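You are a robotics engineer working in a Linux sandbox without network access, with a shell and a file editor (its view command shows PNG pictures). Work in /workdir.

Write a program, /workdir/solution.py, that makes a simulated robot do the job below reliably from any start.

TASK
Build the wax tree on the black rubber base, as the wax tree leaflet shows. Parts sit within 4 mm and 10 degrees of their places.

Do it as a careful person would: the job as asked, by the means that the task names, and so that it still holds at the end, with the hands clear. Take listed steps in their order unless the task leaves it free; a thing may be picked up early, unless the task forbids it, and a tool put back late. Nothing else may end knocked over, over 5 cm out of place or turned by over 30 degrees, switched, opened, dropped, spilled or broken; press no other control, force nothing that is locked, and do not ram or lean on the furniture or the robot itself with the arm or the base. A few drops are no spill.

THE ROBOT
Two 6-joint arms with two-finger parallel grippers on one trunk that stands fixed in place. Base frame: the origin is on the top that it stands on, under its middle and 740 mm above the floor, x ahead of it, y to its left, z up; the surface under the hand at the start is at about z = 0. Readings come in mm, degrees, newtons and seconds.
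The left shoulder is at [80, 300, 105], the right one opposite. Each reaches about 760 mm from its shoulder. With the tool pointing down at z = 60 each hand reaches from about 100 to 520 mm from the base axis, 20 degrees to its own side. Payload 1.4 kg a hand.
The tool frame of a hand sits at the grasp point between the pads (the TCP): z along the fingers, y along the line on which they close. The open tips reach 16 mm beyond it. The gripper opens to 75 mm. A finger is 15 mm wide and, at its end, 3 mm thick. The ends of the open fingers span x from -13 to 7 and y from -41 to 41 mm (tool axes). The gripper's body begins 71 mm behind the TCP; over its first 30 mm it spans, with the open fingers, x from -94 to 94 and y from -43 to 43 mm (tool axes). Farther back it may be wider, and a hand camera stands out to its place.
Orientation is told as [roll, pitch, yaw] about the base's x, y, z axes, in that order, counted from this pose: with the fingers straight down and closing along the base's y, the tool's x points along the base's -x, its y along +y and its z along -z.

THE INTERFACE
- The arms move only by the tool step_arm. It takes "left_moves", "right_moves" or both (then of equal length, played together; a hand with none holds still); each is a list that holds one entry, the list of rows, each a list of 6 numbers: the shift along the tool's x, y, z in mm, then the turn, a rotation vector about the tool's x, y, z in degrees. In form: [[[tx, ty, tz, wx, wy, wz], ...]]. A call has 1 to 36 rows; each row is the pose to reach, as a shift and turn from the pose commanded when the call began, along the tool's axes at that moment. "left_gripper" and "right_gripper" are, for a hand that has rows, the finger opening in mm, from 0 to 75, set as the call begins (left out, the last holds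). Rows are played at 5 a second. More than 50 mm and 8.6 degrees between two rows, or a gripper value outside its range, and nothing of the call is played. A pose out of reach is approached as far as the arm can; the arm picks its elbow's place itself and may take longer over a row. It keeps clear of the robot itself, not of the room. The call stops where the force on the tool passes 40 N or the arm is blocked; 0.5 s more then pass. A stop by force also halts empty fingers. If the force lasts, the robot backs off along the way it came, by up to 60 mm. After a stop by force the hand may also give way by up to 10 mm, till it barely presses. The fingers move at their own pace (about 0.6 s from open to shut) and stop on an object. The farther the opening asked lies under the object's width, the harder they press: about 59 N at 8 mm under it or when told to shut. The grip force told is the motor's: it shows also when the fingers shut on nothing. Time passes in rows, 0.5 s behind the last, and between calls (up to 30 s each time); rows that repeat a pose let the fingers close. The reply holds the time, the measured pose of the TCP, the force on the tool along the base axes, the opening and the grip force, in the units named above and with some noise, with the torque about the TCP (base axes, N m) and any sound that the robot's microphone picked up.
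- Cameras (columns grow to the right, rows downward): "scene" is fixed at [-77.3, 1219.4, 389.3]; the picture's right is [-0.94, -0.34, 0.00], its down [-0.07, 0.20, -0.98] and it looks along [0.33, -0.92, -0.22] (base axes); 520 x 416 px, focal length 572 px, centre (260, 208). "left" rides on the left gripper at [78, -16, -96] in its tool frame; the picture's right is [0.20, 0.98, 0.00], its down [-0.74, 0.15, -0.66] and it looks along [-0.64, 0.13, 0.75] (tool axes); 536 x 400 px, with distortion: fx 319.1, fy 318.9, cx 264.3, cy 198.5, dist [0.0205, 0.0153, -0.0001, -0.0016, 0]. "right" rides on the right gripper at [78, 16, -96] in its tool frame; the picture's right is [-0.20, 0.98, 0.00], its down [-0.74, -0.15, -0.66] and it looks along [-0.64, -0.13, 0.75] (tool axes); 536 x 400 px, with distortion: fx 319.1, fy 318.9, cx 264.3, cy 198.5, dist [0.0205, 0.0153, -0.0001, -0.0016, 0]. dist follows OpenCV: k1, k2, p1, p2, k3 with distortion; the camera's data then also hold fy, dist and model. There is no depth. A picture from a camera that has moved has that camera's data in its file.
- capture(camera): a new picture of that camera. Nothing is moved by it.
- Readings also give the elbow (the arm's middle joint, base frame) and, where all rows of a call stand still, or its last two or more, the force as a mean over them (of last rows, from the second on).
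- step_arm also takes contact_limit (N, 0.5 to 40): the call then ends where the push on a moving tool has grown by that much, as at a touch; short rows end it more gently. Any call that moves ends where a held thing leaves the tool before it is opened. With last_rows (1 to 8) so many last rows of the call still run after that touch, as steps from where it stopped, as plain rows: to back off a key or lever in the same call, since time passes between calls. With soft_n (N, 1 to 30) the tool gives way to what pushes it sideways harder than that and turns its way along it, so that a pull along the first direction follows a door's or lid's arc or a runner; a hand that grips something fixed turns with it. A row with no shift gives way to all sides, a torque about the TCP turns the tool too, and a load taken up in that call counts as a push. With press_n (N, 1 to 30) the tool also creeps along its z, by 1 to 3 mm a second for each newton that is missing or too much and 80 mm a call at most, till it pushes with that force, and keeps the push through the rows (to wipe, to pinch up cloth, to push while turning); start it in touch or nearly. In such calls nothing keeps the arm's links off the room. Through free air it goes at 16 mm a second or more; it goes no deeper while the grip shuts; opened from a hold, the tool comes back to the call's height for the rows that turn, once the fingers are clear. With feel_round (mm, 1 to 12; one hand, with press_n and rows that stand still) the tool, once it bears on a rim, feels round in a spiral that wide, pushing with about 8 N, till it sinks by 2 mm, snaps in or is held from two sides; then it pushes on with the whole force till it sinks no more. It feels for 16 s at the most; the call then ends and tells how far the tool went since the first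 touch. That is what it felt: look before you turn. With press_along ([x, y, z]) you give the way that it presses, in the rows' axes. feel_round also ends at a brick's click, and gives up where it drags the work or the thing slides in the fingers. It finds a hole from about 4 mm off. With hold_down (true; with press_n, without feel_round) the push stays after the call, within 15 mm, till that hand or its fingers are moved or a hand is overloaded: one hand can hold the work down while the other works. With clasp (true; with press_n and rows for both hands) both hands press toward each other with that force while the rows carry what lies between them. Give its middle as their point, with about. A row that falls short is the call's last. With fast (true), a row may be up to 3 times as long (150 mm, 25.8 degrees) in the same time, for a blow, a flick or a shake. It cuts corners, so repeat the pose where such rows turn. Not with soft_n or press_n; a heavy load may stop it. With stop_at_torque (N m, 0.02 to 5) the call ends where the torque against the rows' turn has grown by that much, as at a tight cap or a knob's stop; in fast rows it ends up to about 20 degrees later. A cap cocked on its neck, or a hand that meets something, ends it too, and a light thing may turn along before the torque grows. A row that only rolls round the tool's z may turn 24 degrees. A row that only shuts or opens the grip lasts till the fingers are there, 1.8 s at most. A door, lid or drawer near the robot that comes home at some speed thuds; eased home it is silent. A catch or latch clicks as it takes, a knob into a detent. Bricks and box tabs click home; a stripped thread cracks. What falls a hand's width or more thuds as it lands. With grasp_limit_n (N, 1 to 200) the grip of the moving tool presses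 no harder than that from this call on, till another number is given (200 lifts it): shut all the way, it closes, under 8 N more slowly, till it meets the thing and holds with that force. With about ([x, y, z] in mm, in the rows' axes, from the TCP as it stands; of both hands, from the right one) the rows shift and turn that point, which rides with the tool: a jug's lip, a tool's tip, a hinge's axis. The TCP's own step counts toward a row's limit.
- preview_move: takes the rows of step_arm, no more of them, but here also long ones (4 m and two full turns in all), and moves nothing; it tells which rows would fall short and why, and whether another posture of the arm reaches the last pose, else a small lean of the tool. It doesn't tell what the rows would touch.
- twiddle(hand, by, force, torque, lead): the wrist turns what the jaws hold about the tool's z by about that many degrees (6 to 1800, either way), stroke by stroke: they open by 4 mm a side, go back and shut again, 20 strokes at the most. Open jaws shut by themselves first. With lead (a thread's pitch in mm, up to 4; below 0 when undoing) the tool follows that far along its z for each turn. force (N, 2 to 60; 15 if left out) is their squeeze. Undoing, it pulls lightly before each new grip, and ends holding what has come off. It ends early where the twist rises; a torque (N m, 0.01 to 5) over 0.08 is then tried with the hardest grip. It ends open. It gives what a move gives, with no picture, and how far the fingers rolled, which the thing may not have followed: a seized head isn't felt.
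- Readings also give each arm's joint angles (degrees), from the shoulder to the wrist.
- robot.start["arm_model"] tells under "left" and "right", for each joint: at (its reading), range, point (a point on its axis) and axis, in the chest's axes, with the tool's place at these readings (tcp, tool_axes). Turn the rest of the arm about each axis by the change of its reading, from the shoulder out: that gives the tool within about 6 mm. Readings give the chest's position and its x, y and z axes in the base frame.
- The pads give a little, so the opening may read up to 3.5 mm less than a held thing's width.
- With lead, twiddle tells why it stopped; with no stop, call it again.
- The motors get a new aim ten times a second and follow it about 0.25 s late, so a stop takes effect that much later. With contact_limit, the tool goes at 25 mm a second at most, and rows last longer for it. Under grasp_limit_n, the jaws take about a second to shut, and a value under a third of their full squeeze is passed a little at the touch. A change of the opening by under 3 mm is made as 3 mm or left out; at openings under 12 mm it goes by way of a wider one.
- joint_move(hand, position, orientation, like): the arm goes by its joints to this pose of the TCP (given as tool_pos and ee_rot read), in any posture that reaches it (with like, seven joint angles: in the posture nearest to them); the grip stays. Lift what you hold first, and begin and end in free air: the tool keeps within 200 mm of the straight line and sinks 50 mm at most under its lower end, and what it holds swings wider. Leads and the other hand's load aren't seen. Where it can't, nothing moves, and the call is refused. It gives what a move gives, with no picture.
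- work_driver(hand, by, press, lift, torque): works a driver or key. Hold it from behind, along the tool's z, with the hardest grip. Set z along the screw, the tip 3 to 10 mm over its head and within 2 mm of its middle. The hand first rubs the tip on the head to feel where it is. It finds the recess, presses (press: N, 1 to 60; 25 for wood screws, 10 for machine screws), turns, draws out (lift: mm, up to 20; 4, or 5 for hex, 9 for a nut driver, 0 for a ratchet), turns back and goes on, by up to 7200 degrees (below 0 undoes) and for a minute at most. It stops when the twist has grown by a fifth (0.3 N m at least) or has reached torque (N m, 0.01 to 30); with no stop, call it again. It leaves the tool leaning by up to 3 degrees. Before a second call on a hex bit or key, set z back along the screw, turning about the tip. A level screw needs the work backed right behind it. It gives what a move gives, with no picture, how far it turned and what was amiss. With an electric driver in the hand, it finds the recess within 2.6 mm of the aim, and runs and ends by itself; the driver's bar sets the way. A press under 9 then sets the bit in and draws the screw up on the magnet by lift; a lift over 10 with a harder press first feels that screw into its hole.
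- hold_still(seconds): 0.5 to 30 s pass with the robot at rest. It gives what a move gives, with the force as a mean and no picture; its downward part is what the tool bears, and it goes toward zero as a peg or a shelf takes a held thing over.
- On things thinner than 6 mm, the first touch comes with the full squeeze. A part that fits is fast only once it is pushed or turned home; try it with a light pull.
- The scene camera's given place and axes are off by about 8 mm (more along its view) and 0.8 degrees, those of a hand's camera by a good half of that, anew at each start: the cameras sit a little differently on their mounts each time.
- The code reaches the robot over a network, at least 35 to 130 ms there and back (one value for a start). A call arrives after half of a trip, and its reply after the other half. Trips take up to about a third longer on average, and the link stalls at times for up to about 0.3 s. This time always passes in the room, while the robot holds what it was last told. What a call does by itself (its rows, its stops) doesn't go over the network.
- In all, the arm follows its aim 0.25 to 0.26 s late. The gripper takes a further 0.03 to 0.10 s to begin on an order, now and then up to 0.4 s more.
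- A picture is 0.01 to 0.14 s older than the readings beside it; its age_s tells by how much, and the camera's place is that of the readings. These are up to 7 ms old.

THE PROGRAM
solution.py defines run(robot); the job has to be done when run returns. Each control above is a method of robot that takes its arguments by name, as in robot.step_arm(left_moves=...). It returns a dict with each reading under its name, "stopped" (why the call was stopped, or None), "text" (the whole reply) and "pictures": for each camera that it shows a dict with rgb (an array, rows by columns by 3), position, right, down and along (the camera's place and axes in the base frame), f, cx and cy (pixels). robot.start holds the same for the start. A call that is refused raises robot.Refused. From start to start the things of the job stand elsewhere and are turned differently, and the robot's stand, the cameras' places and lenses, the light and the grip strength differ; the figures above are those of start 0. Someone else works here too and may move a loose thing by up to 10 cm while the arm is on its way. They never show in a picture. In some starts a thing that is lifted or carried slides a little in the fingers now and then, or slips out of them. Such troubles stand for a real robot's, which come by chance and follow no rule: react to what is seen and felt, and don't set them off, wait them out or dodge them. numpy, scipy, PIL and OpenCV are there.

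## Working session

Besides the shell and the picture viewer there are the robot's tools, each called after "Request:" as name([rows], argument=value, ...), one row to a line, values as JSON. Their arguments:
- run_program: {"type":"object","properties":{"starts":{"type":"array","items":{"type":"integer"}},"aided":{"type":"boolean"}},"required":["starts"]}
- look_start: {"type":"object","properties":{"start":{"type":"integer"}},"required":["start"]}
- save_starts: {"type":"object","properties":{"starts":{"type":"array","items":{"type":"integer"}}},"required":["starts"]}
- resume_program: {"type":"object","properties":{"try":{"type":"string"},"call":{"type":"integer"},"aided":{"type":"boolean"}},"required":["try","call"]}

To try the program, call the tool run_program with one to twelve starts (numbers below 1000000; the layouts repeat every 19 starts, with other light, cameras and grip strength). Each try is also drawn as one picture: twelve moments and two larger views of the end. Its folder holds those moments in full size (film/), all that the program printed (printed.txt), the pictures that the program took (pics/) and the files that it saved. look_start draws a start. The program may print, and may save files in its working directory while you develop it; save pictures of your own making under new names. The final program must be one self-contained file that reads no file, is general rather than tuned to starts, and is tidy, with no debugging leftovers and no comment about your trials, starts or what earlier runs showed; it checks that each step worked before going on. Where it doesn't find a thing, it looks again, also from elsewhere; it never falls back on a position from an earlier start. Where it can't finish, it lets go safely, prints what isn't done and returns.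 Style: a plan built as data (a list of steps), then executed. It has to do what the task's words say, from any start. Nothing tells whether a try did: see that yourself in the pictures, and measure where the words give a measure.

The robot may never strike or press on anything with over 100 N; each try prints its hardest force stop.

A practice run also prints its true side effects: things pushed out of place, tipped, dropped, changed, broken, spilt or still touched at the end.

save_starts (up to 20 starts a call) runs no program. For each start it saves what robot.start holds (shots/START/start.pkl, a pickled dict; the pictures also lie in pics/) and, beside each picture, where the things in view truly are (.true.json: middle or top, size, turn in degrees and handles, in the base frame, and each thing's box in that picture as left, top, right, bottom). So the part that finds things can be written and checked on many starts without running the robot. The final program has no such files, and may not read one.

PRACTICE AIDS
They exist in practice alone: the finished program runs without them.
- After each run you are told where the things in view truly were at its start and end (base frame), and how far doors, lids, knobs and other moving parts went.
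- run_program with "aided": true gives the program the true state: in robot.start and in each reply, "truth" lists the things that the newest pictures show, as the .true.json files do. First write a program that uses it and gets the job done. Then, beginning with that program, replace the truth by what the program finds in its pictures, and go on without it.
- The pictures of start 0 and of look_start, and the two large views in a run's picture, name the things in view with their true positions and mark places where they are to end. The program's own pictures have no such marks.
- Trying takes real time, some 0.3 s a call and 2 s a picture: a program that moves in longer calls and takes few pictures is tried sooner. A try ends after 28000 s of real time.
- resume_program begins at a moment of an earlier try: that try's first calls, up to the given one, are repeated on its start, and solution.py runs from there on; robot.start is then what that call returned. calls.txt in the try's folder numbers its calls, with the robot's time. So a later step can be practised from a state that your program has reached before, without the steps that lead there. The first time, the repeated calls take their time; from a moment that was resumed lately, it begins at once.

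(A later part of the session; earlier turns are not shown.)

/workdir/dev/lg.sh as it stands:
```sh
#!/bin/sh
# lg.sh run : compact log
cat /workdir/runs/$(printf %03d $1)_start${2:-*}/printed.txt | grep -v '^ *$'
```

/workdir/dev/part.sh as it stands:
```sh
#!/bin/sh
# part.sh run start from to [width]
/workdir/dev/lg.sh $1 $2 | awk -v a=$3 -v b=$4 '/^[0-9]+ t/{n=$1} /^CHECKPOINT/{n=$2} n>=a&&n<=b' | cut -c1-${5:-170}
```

```bash
cd /workdir; grep -c 'left the tool' runs/0[0-4]*/printed.txt | grep -v ':0' | tr '\n' ' '; echo; ls -d runs/02[0-9]_* | wc -l; OMP_NUM_THREADS=1 python dev/judge.py 41; for a in "56 560 572" "62 84 112" "62 240 252" "63 308 318" "64 855 868" "66 470 480" "66 1115 1125"; do echo "=== $a"; sh dev/part.sh 41 $a 170 | grep -v -E 'in seat|error|nudge'; done
```

```text
runs/024_start22/printed.txt:3 runs/024_start25/printed.txt:3 runs/029_start40/printed.txt:3 runs/030_start46/printed.txt:6 runs/041_start56/printed.txt:3 runs/041_start62/printed.txt:8 runs/041_start63/printed.txt:3 runs/041_start64/printed.txt:8 runs/041_start66/printed.txt:5 
46
041_start55 wh2 -2/0 | wh3 +0/0 | ri +0/0 +3/6 +1/0 +1/0 +0/0 | cr +4/8 +0/0 +5/8 +2/0 +4/0 | dr +2/0 +2/0 +2/7 +1/0
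041_start56 wh2 +0/0 | wh3 +0/0 | ri +0/0 +2/8 -5/7 +4/8 -2/7 | cr +1/0 -5/0 +3/0 -1/0 -2/0 | dr -1/1
041_start57 wh2 +0/0 | wh3 +1/0 | ri -1/0 +0/0 +1/0 +1/0 +4/8 | cr +1/1 +3/1 -1/1 +2/8 +1/0 | dr +0/2
041_start58 wh2 +1/0 | wh3 +0/0 | ri +0/0 +2/0 +3/0 -3/0 +0/0 | cr +0/0 +2/0 +5/8 +3/0 +2/0 | dr +4/8
041_start59 wh2 +0/0 | wh3 +1/0 | ri +1/0 +2/0 +0/0 +0/0 -2/0 | cr +3/0 +5/8 +0/7 -1/0 +0/0 | dr +0/0 +4/7
041_start60 wh2 -3/0 | wh3 +0/0 | ri -1/0 -1/0 +0/0 -1/0 -1/0 | cr +4/8 +4/0 +2/0 +0/0 +4/8 | dr +4/8 -3/0 +1/4
041_start61 wh2 +0/0 | wh3 +0/0 | ri +2/4 +2/0 +4/0 +2/7 +1/7 | cr +0/0 +1/0 +0/0 +1/4 +0/0 | dr -1/0
041_start62 wh2 -1/0 | ri +2/7 +4/8 -5/8 -5/8 -5/8 | cr +0/0 +4/7 +1/0 +0/0 +3/0
041_start63 wh2 +2/0 | wh3 +2/0 | ri +2/0 +0/0 -1/0 +2/0 +5/8 | cr +2/0 +2/0 -2/0 +2/0 +0/0 | dr -1/0 +0/1 +0/0
041_start64 wh2 +0/0 | wh3 +0/0 | st -3/0 | ri +1/0 +4/8 -2/0 +1/0 -1/0 | cr -5/0 +0/0 +1/0 +1/0 +0/0 | dr -3/8 +0/1 -1/2 +1/7 +5/0
041_start65 wh2 +0/0 | wh3 +0/0 | ri +0/0 +2/0 -3/0 -2/0 +4/8 | cr +2/8 +3/0 -2/0 -3/0 +4/0 | dr -1/0 +0/7 -1/0
041_start66 wh2 +1/0 | wh3 -1/0 | ri +4/8 +4/8 +0/7 +13/8 -5/8 | cr +0/0 +4/8 +2/0 -3/7 +1/0 | dr +1/7 +0/7
=== 56 560 572
561 t650.1 look r cr0.89/68/1 le1.00/41/5 ba0.90/67/3 wh0.97/32/3 ri0.96/46/4 ri0.86/28/2
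563 t651.4 look r cr0.92/65/2 le1.00/42/3 ba0.90/67/1 wh1.00/32/3 ri1.00/44/3 ri0.81/28/2
      grip (0,) 5.8 27.8
565 t654.3 look r le1.00/42/1 ba0.88/52/4
      glide right [ 13.  20.  89.  66.  31. -81.] err [-0.1   0.4  -0.27  0.11  0.01 -0.11] [ 404. -173.   87.] F [ 0.9 -0.7  1.2]
567 t657.0 look r cr*1.00/38/0 le1.00/49/0 ba1.00/54/1 wh0.85/39/2 cr1.00/14/4 ri1.00/39/2 ri0.78/23/5
in hand [-0.56 -0.37 -0.18  0.13 -0.64  1.38]
   !! 569 step_arm {'stopped': 'stopped in row 8 (right hand): the held thing left the tool; the commanded pose is now the measured one', 'heard': 'thud', 'stopped in row
   !! 569 ["right joints allow a turn about the tool's z of: [170.0, -70.0]", 'heard: thud', 'stopped in row 8 (right hand): the held thing left the tool; the commanded p
      glide right [38. 14. 80. 55. -1.  7.] err [-13.49   3.05   5.18   5.15  17.79 -47.99] [ 400. -126.  119.] F [-0.3  0.5 -0.4]
Trying again: the right arm was stopped: stopped in row 8 (right hand): the held thing left the tool; the commanded pose is now the measured one.
571 t660.6 look l ba1.00/40/0 wh0.99/79/0 wh0.81/59/0 dr1.00/25/1 ri1.00/48/1 cr1.00/33/1 ri1.00/23/2 cr0.72/25/4 ri0.97/33/2 ri0.93/27/1 cr0.94/17/1 ri0.94/18/1
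      grip (0,) 0.6 0.2
=== 62 84 112
84 t118.2 look l ba1.00/62/0 dr1.00/23/1 dr1.00/25/2
      glide right [47. 27. 77. 65. -0. -6.] err [-0.09  0.16 -0.22 -0.07  0.   -0.03] [325. -26.  93.] F [0.7 0.4 0.4]
86 t120.7 look r ba0.84/123/0 bu1.00/50/1 wh1.00/35/0 dr0.96/28/1 dr1.00/26/1 dr1.00/15/1
87 t120.7 look l ba0.99/74/0 dr0.96/23/1 dr1.00/25/1 bu1.00/25/2
CHECKPOINT 87
TREE bu +0/0
CHECKPOINT 87
TREE bu +0/0
choose cost 6  4.0 s
PICK 87 left wheel(273.8,280.8,0.0 y41 l0.1 e6 m0) width 19 tilt 25
      glide right [  0. -28. 110.  84.   0.   0.] err [-0.2  -0.36  0.08  0.37 -0.6  -0.  ] [ 190. -301.  185.] F [ 0.   0.1 -1.4]
      glide left [-15. -12. 119.  71.  24. -88.] err [ 0.28 -0.12  0.27 -0.29 -0.05  0.44] [273. 277. 106.] F [ 0.5  0.5 -0.6]
90 t136.4 look l whMISS wh1.00/24/1
Trying again: the wheel is not where it should be.
91 t136.4 look l whMISS 0.93/174/0 NEW ['wheel(196.6,305.2,-0.0 y35 l0.0 e1 m0)']
92 t136.4 look r ba1.00/25/0 st0.90/50/2 ri0.99/67/1 cr1.00/34/0 ri1.00/57/1 cr0.97/36/0 ri0.98/55/1 cr0.97/35/0 ri0.92/49/1 cr0.97/32/0 cr0.94/31/0 0.83/18/1 NEW ['cresc
      glide left [-18. -18. 118.  73.   7. -47.] err [ 0.29 -0.2   0.17 -0.07  0.16  0.01] [222. 239. 127.] F [-0.7 -0.5  0. ]
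94 t140.7 look l wh0.91/43/0 whMISS wh0.86/160/0 LOST ['wheel(273.7,280.9,0.0 y41 l0.1 e6 m2)']
CHECKPOINT 94
TREE bu +0/0
choose cost 8  9.8 s
PICK 94 left wheel(478.9,297.0,0.0 y4 l0.0 e5 m0) width 19 tilt 25
      glide left [-1. 19. 87. 47.  4. -8.] err [ 0.09 -0.07  0.18 -0.29  0.04 -0.04] [474. 297. 105.] F [-0.2 -0.4  0.1]
96 t148.7 look l wh1.00/132/3
      glide left [-1. 20. 94. 39.  4. -8.] err [-0.04  0.31 -0.38  0.31  0.02  0.02] [474. 297.  73.] F [ 0.5 -0.1  0.8]
98 t150.4 look l wh0.96/227/1
      glide left [-1. 21. 99. 33.  4. -8.] err [-0.1   0.11 -0.19  0.27  0.02 -0.05] [474. 296.  45.] F [-0.2 -1.   0.3]
100 t152.0 look l wh0.98/287/0
102 t153.1 look l wh0.97/293/0
104 t154.2 look l wh0.98/281/0
106 t155.2 look l wh0.99/287/1
      grip (0,) 17.6 26.6
108 t157.3 look l wh*0.95/256/0
   !! 109 step_arm {'stopped': 'stopped in row 8 (left hand): the held thing left the tool; the commanded pose is now the measured one', 'stopped in row 8 (left hand)': '
   !! 109 ["left joints allow a turn about the tool's z of: [130.0, -110.0]", 'stopped in row 8 (left hand): the held thing left the tool; the commanded pose is now the m
      glide left [-1. 19. 90. 44.  4. -7.] err [-0.06 -0.09  0.18  0.26  0.04 -0.03] [472. 296.  95.] F [0.4 0.  0.3]
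Trying again: the left arm was stopped: stopped in row 8 (left hand): the held thing left the tool; the commanded pose is now the measured one.
      grip (0,) 0.7 0.1
112 t161.1 look l 0.97/183/0 NEW ['wheel(483.0,296.8,0.0 y12 l0.0 e1 m0)']
=== 62 240 252
240 t285.2 look r st0.91/89/4 ri0.97/62/1 ri0.95/65/2 ri1.00/72/1 ri1.00/85/1 cr0.96/28/2 cr1.00/40/1 cr1.00/15/1 ba0.94/34/9 cr1.00/47/1 wh0.98/45/0 cr0.97/39/2 ri0.94/2
242 t287.0 look r st0.93/85/2 ri0.96/57/1 ri0.88/67/2 ri0.98/65/2 ri1.00/87/2 cr0.94/33/3 cr0.95/44/1 cr1.00/14/1 ba0.95/40/8 cr1.00/52/2 wh0.94/49/1 cr0.97/39/2 ri1.00/1
244 t288.2 look r st0.92/83/1 ri1.00/63/0 ri0.85/65/1 ri1.00/61/2 ri1.00/85/2 cr1.00/29/1 cr1.00/39/1 cr1.00/17/1 ba0.98/43/5 cr1.00/50/2 wh0.98/44/0 cr0.95/41/2 ri1.00/2
      grip (0,) 7.9 28.6
246 t290.5 look r st0.93/83/2 ri*1.00/33/1 ri0.88/66/1 ri1.00/67/2 ri1.00/83/1 cr1.00/14/0 cr0.98/44/1 cr1.00/42/2 cr1.00/53/2 cr0.93/40/2
      glide right [  6.  -7. 117.  67.  24. -85.] err [-0.39 -0.28  0.31  0.12  0.06 -0.01] [ 288. -247.   95.] F [ 0.4 -1.1  0.1]
248 t293.1 look r ri*1.00/50/3 ri0.97/58/1 ri0.97/59/2 ri0.95/78/2 ba1.00/34/7 cr1.00/34/3 cr1.00/46/1 cr1.00/42/1 cr0.98/43/2 cr1.00/38/1
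in hand [-0.06 -0.06  0.1   0.6  -0.14 -1.4 ]
   !! 250 step_arm {'stopped': 'stopped in row 4 (right hand): the held thing left the tool; the commanded pose is now the measured one', 'stopped in row 4 (right hand)':
   !! 250 ["right joints allow a turn about the tool's z of: [210.0, -30.0]", 'stopped in row 4 (right hand): the held thing left the tool; the commanded pose is now the 
      glide right [ 40.  28.  67.  74.  22. -67.] err [-28.99 -29.97  42.17  -5.69   1.05 -15.23] [ 310. -223.  106.] F [-0.5 -0.2  0.3]
Trying again: the right arm was stopped: stopped in row 4 (right hand): the held thing left the tool; the commanded pose is now the measured one.
252 t295.9 look l wh0.94/53/1 dr1.00/15/0 dr1.00/21/2 dr0.95/22/1 dr0.90/21/1 dr1.00/19/1
      grip (0,) 0.0 41.9
=== 63 308 318
309 t394.5 look l cr0.99/93/1 cr0.87/71/1 cr0.99/93/3 ri0.88/72/3 ri0.96/68/3
311 t396.2 look l cr1.00/92/1 cr1.00/69/1 cr0.96/98/2 ri0.87/69/10 ri0.98/45/1
313 t397.9 look l cr1.00/88/1 cr0.88/72/1 cr0.99/101/3 ri0.83/65/6 ri1.00/48/2
      grip (0,) 7.8 29.9
315 t400.1 look l cr1.00/92/1 cr0.97/71/1 cr0.99/97/3 ri*0.70/39/2 ri0.98/49/1
   !! 316 step_arm {'stopped': 'stopped in row 7 (left hand): the held thing left the tool; the commanded pose is now the measured one', 'stopped in row 7 (left hand)': '
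   !! 316 ["left joints allow a turn about the tool's z of: [90.0, -160.0]", 'stopped in row 7 (left hand): the held thing left the tool; the commanded pose is now the me
      glide left [-50.  -2. 113.  44. -14.  31.] err [ 0.12 -0.01  0.26  0.18 -0.08  0.17] [239.  48.  95.] F [-0.4 -0.3 -0.4]
Trying again: the left arm was stopped: stopped in row 7 (left hand): the held thing left the tool; the commanded pose is now the measured one.
      grip (0,) 0.0 40.8
=== 64 855 868
855 t963.3 look l dr0.93/60/2 ba0.95/80/1 ri1.00/21/2
857 t965.1 look l dr1.00/60/1 ba0.91/80/1 ri1.00/17/1
859 t966.2 look l dr0.97/58/1 ba0.93/81/0 ri0.94/18/1
      grip (0,) 5.3 30.1
861 t969.1 look l ba1.00/78/1 wh0.98/56/1 ri0.96/27/1 ri0.98/45/2
      glide left [ -9.   8. 104.  68. -29.  90.] err [-0.03 -0.1  -0.25  0.16 -0.    0.02] [360. 204.  93.] F [-0.1 -0.2  0.1]
863 t971.7 look l dr*0.97/38/2 wh0.96/70/0 wh0.97/36/3 wh0.85/66/3 cr1.00/29/5 ri1.00/57/1 cr0.90/29/2 ri1.00/40/1 ri1.00/25/1 ri0.81/21/2
in hand [-0.1   0.74  0.25  0.58  0.32  1.66]
   !! 865 step_arm {'stopped': 'stopped in row 7 (left hand): the held thing left the tool; the commanded pose is now the measured one', 'stopped in row 7 (left hand)': '
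   !! 865 ["left joints allow a turn about the tool's z of: [60.0, -180.0]", 'stopped in row 7 (left hand): the held thing left the tool; the commanded pose is now the me
      glide left [-39.  -3.  89.  67.   1.  -1.] err [ 18.43   6.81   8.94   0.08 -19.02  55.97] [349. 168. 140.] F [-0.7  0.2 -0.4]
Trying again: the left arm was stopped: stopped in row 7 (left hand): the held thing left the tool; the commanded pose is now the measured one.
      grip (0,) 0.2 0.1
868 t975.8 look l wh0.98/117/4 wh0.87/84/1 wh0.87/68/5 ba0.99/71/4 dr1.00/32/3 cr1.00/48/2 cr1.00/48/1 ri0.96/72/1 ri1.00/65/2 dr1.00/41/2 dr1.00/24/2 cr1.00/26/1 cr0.71/
=== 66 470 480
471 t716.5 look l wh0.97/216/1 st0.98/47/0
      glide left [-54. -16. 136.  49. -24.  59.] err [-0.05 -0.02  0.23 -0.09  0.27  0.24] [163. 107.  44.] F [ 0.   0.6 -1. ]
473 t718.4 look l wh0.98/253/2 st1.00/22/0
475 t719.7 look l wh0.97/247/0 st1.00/20/1
      grip (0,) 18.0 27.1
477 t722.1 look l wh*0.96/221/0 st0.96/50/1
   !! 478 step_arm {'stopped': 'stopped in row 6 (left hand): the held thing left the tool; the commanded pose is now the measured one', 'stopped in row 6 (left hand)': '
   !! 478 ["left joints allow a turn about the tool's z of: [50.0, -200.0]", 'stopped in row 6 (left hand): the held thing left the tool; the commanded pose is now the me
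      glide left [-54. -17. 125.  62. -23.  60.] err [ 0.3  -0.33  1.01 -0.78 -0.1   0.38] [162. 107.  93.] F [0.8 0.1 0. ]
Trying again: the left arm was stopped: stopped in row 6 (left hand): the held thing left the tool; the commanded pose is now the measured one.
      grip (0,) 0.3 0.1
=== 66 1115 1125
1116 t1586.7 look l st0.94/90/1
      glide left [ 38.  -6. 130.  51.  31. -81.] err [-0.08  0.13 -0.07  0.48 -0.27  0.03] [220. 483.  39.] F [ 0.1 -0.2  0.2]
1118 t1588.5 look l st0.95/103/0
1120 t1590.3 look l st0.92/115/1
      grip (0,) 5.1 32.5
1122 t1593.0 look l st*0.98/58/1
   !! 1123 step_arm {'stopped': 'stopped in row 7 (left hand): the held thing left the tool; the commanded pose is now the measured one', 'stopped in row 7 (left hand)': 
      glide left [ 38.  -8. 120.  65.  31. -84.] err [-0.01  0.07  0.33 -0.61  0.08 -0.22] [221. 486.  89.] F [-0.4 -0.3 -0.2]
Trying again: the left arm was stopped: stopped in row 7 (left hand): the held thing left the tool; the commanded pose is now the measured one.
      grip (0,) 0.0 42.4
```

```bash
cd /workdir; cat src/f_arm.py
```

```text
# ---------------------------------------------------------------- moving an arm

class Arm:
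    KICK = np.array([2, 1.45, 1.4, 1.35, 1.5, 1.35])  # a jerk of one row stirs a joint at this many times its friction
    YIELD = np.array([0.45, 0.65, 0.65, 0.45, 0.4, 0.4])  # and the joint follows this share of the rest
    FINEST = np.array([0.08, 0.2, 0.2, 0.06, 0.06, 0.06])  # give or take this much

    def __init__(self, robot, side, belief):
        self.robot, self.side, self.stand = robot, side, shift(FEET[side])
        data = robot.start['pictures'][side]
        eye = shift(data['position'])
        eye[:3, :3] = Rotation.from_matrix(np.c_[data['right'], data['down'], data['along']]).as_matrix()
        self.foot = Frame(belief, None, self.stand, variance([2, 2, 3, 0.7, 0.9, 0.01]))
        self.tool = Tool(belief, self.foot)
        self.camera = Frame(belief, self.tool, inv(self.told(robot.start)) @ eye, variance([3, 3, 5, 0.4, 0.4, 0.4]))
        self.lens = Lens(data)
        self.kicks, self.drags, self.strays = np.array([self.KICK, self.KICK]), np.ones((2, 6)), np.zeros(6)
        self.held, self.deliveries, self.finger_fits, self.trail = None, 0, 0, []
        self.aim = inverse(inv(self.stand) @ self.told(robot.start))
        self.read(robot.start)

    def told(self, reply):
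        pose = shift(reply[f'{self.side}_tool_pos'])
        pose[:3, :3] = Rotation.from_euler('xyz', reply[f'{self.side}_ee_rot'], degrees=True).as_matrix()
        return pose @ FINGERS_DOWN

    def read(self, reply):
        """Takes the joints from their own readings and from the tool's, which together are finer than either."""
        self.angles, self.opening = list(reply[f'{self.side}_joint angles']), reply[f'{self.side}_opening']
        self.force = np.array(reply[f'{self.side}_contact_force'])
        mirror = 1 if self.side == 'right' else -1
        rough = (np.delete(self.angles, 2) - [0, 0, 0, 0, 90, 0]) * [mirror, 1, 1, 1, -mirror, mirror]
        weights = np.repeat([0.3, 0.75], 3)
        miss = six_of(inv(self.stand @ forward(rough)[0]) @ self.told(reply)) * weights
        rates = jacobian(rough) * weights[:, None]
        self.joints = rough + np.linalg.solve(rates.T @ rates + np.eye(6), rates.T @ miss)
        self.tool.follow(self.joints, self.aim)

    def solve(self, poses):
        """The readings at which the tool truly has these poses."""
        return inverse(inv(self.foot.place()) @ poses) - self.tool.offset()

    def poses(self, joints):
        return self.foot.place() @ forward(joints + self.tool.offset())[0]

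    def rates(self, point):
        """How a point of the tool moves and turns, along the table's axes, for a degree of each joint."""
        frame = self.tool.place() @ shift(point)
        return adjoint(shift(-frame[:3, 3]) @ self.tool.place()) @ jacobian(self.joints + self.tool.offset())

    def solids(self):
        tool = self.tool.place()
        fingers = [Solid('black', shape, tool @ shift(side * self.opening / 2 * Y)) for side, shape in FINGERS.items()]
        return fingers + [Solid('black', PALM, tool)]

    def settle(self):
        """Sets the aim to where the arm is, so that rows count from a known pose."""
        pose = self.stand @ forward(self.joints)[0]
        angles = Rotation.from_matrix((pose @ FINGERS_DOWN)[:3, :3]).as_euler('xyz', degrees=True)
        self.aim = self.joints
        try:
            self.read(self.robot.joint_move(hand=self.side, position=pose[:3, 3].tolist(), orientation=angles.tolist(),
                                            like=self.angles))
        except self.robot.Refused:
            print(f'The {self.side} arm goes on from where it is read.')

    def play(self, rows, opening=None, **options):
        """Plays rows of joint angles, with more rows between those that lie too far apart."""
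        rows = np.vstack([self.aim, *rows])
        poses = forward(rows)[0]
        steps = six_of(inv(poses[:-1]) @ poses[1:])
        parts = 1 + np.maximum(norm(steps[:, :3], axis=1) / 47, norm(steps[:, 3:], axis=1) / 8.2).astype(int)
        rows = np.vstack([np.linspace(a, b, n + 1)[1:] for a, b, n in zip(rows, rows[1:], parts)])
        if opening is not None:
            options[f'{self.side}_gripper'] = float(opening)
        for chunk in np.array_split(rows, -(-len(rows) // 36)):
            moves = six_of(inv(forward(self.aim)[0]) @ forward(chunk)[0])
            reply = self.robot.step_arm(**{f'{self.side}_moves': [moves.tolist()]}, **options)
            self.aim = chunk[-1]
            self.read(reply)
            if reply['stopped']:
                self.settle()
                raise Trouble(f"the {self.side} arm was stopped: {reply['stopped']}")

    def grip(self, opening, **options):
        self.play([self.aim] * 2, opening, **options)

    def lead(self, joints, way):
        """How far the aim has to be ahead of joints that are to move in a way."""
        back, forth = friction(joints) * self.drags
        return np.where(way > 0, forth, -back) * (way != 0)

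    def course(self, goal, pace, straight):
        """The rows that lead to a posture, on the shortest way for the joints or for the tool."""
        way = goal - self.joints
        poses = forward(np.linspace(self.joints, goal, 9))[0]
        steps = 8 * six_of(inv(poses[:-1]) @ poses[1:])
        count = 2 + int(max(norm(steps[:, :3], axis=1).max() / 26, norm(steps[:, 3:], axis=1).max() / 5) / pace)
        halfway = inverse(poses[0] @ motion(six_of(inv(poses[0]) @ poses[-1]) / 2))
        bow = 4 * (halfway - self.joints - way / 2) * straight
        shares = (1 - np.cos(np.linspace(0, np.pi, count + 1)[1:, None])) / 2
        slopes = way + (1 - 2 * shares) * bow
        return self.joints + shares * (way + (1 - shares) * bow) + self.lead(goal, slopes * (np.abs(slopes) > 0.3))

    def glide(self, goal, opening=None, pace=1.0, straight=False):
        """Goes to a posture, and learns from where the joints stop how much they drag."""
        rows = self.course(goal, pace, straight)
        self.play([rows, rows[-1], goal], opening)
        self.strays[:] = 0
        short, lead = goal - self.joints, rows[-1] - goal
        if norm(jacobian(goal) @ short / np.repeat([25, 4], 3)) > 1:
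            self.settle()
            raise Trouble(f'the {self.side} arm fell short')
        lesson = np.clip(short * lead / (lead ** 2 + 0.01), -0.4, 0.4)
        self.drags = np.clip(self.drags + 0.2 * lesson * [lead < 0, lead > 0], 0.5, 2)

    def lift(self, height):
        self.glide(raised(self.joints, height), pace=0.4, straight=True)

    def press(self, goal, point, force):
        """Goes to a posture nearby and bears down at a point of the tool. Then it lets up and stays where it is."""
        lead = -force * self.rates(point)[2] / (1000 * RAD * STIFFNESS)
        rows = self.course(goal, 0.15, False)
        self.play([rows, rows[-1] + lead / 2] + [rows[-1] + lead] * 2)
        self.play([self.joints])

    def sink(self, point, depth):
        """Lowers a point of the tool by the shoulder alone, on a known arc, while friction locks the other joints."""
        self.nudge(-SHOULDER * depth / self.rates(point)[2, 1])

    def nudge(self, change):
        """Turns joints by a little. Small turns are made as jerks, whose size is learnt from how far the joints follow."""
        start, sign, size = self.joints, np.sign(change), np.abs(change)
        jerked, which = size < 0.6, ((sign > 0).astype(int), np.arange(6))
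        lag, lead = friction(start)[which], self.lead(start, change * ~jerked)
        first = np.where(jerked, sign * (self.kicks[which] * lag + size / self.YIELD), lead + 0.7 * change)
        self.play([start + row for row in [first] + [lead + change] * (0 if jerked.all() else 3) + [change]])
        followed = (self.joints - start) * sign
        lesson = np.clip(0.4 * (size - followed) / self.YIELD, -0.3, 0.3) / lag + 0.08 * (followed < 0.04)
        self.kicks[which] = np.clip(self.kicks[which] + lesson * jerked * (size > 0), 0.6, 2.8)
        self.strays += 0.5 * (np.abs(followed - size) - self.strays) * jerked * (size > 0)

    def strictness(self, point, tolerance):
        """Like `rates`, in tolerances; a shift sideways counts as it will be when the shoulder has made up the height."""
        rates = self.rates(point)
        slant = rates[:, 1] / rates[2, 1] * [1, 1, 0, 1, 1, 1]
        return (rates - np.outer(slant, rates[2])) / np.array(tolerance)[:, None]

    def mend(self, goal, rates):
        """Nudges the arm toward a posture by those few joints that promise the most, and rather not by those that have
        strayed lately. Tells whether any nudge promised a gain."""
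        error = rates @ (goal - self.joints)
        chosen = grid(*[(0, 1)] * 6)
        changes = chosen * (np.linalg.pinv(rates * chosen[:, None]) @ error)
        scatter = chosen * np.clip(0.06 + 0.35 * np.abs(changes), self.FINEST, 0.25) * norm(rates, axis=0)
        left = ((error - changes @ rates.T) ** 2).sum(1)
        costs = left + left ** 2 / 8 + (scatter ** 2).sum(1)
        gainful, wary = costs < costs[0], chosen @ (np.maximum(self.strays - 0.2, 0) * norm(rates, axis=0)) ** 2
        if not gainful.any():
            return False
        change = changes[gainful][(costs + wary)[gainful].argmin()]
        if leeway(self.joints + change) < 0:
            raise Trouble(f'the {self.side} arm does not reach that far')
        self.nudge(change / max(1, np.abs(change).max() / 4))
        return True
```

```bash
cd /workdir; ls; ls runs | tail -20; wc -l src/*.py; cat dev/sum.sh; cat dev/resume.py; cat dev/fresh.py
```

```text
dev
pics
runs
shots
solution.py
src
src_020
src_021
src_025
src_030
src_041
start0
v
x
033_start47
034_start53
035_start46
036_start51
037_start47
038_start51
039_start51
040_start51
041_start55
041_start56
041_start57
041_start58
041_start59
041_start60
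041_start61
041_start62
041_start63
041_start64
041_start65
041_start66
   116 src/a_geometry.py
   170 src/b_shapes.py
   104 src/c_kinematics.py
   149 src/d_belief.py
   188 src/e_picture.py
   165 src/f_arm.py
   315 src/g_world.py
   224 src/h_pilot.py
   391 src/i_skills.py
   231 src/j_plan.py
  2053 total
#!/bin/sh
# sum.sh run [starts]: troubles only
r=$1; shift
for d in ${@:-$(ls -d /workdir/runs/$(printf %03d $r)_* | sed 's/.*start//' | sort -n)}; do echo "== $d  picks $(/workdir/dev/lg.sh $r $d | grep -c ^PICK)"
/workdir/dev/lg.sh $r $d | awk '/^[0-9]+ t/{n=$1} /^PICK/{p=$2" "$3" "substr($4,1,18)} /^Trying|^STRAIGHT|^RESPIN|^Traceback|Error|^wax.Trouble|!!|^Not done|^The /{print n" ["p"] "$0}' | cut -c1-170 | awk '{k=$0; sub(/^[^\]]*\]/,"",k); if(k==last){c++}else{if(c)print "   x"c+1; c=0; print}; last=k} END{if(c)print "   x"c+1}'; /workdir/dev/lg.sh $r $d | grep ^TREE | tail -1 | cut -c1-400; done
W,_=load('/workdir/runs/038_start51/ck_395.pkl',R); go(W,3,3)
wax.run(R)
```

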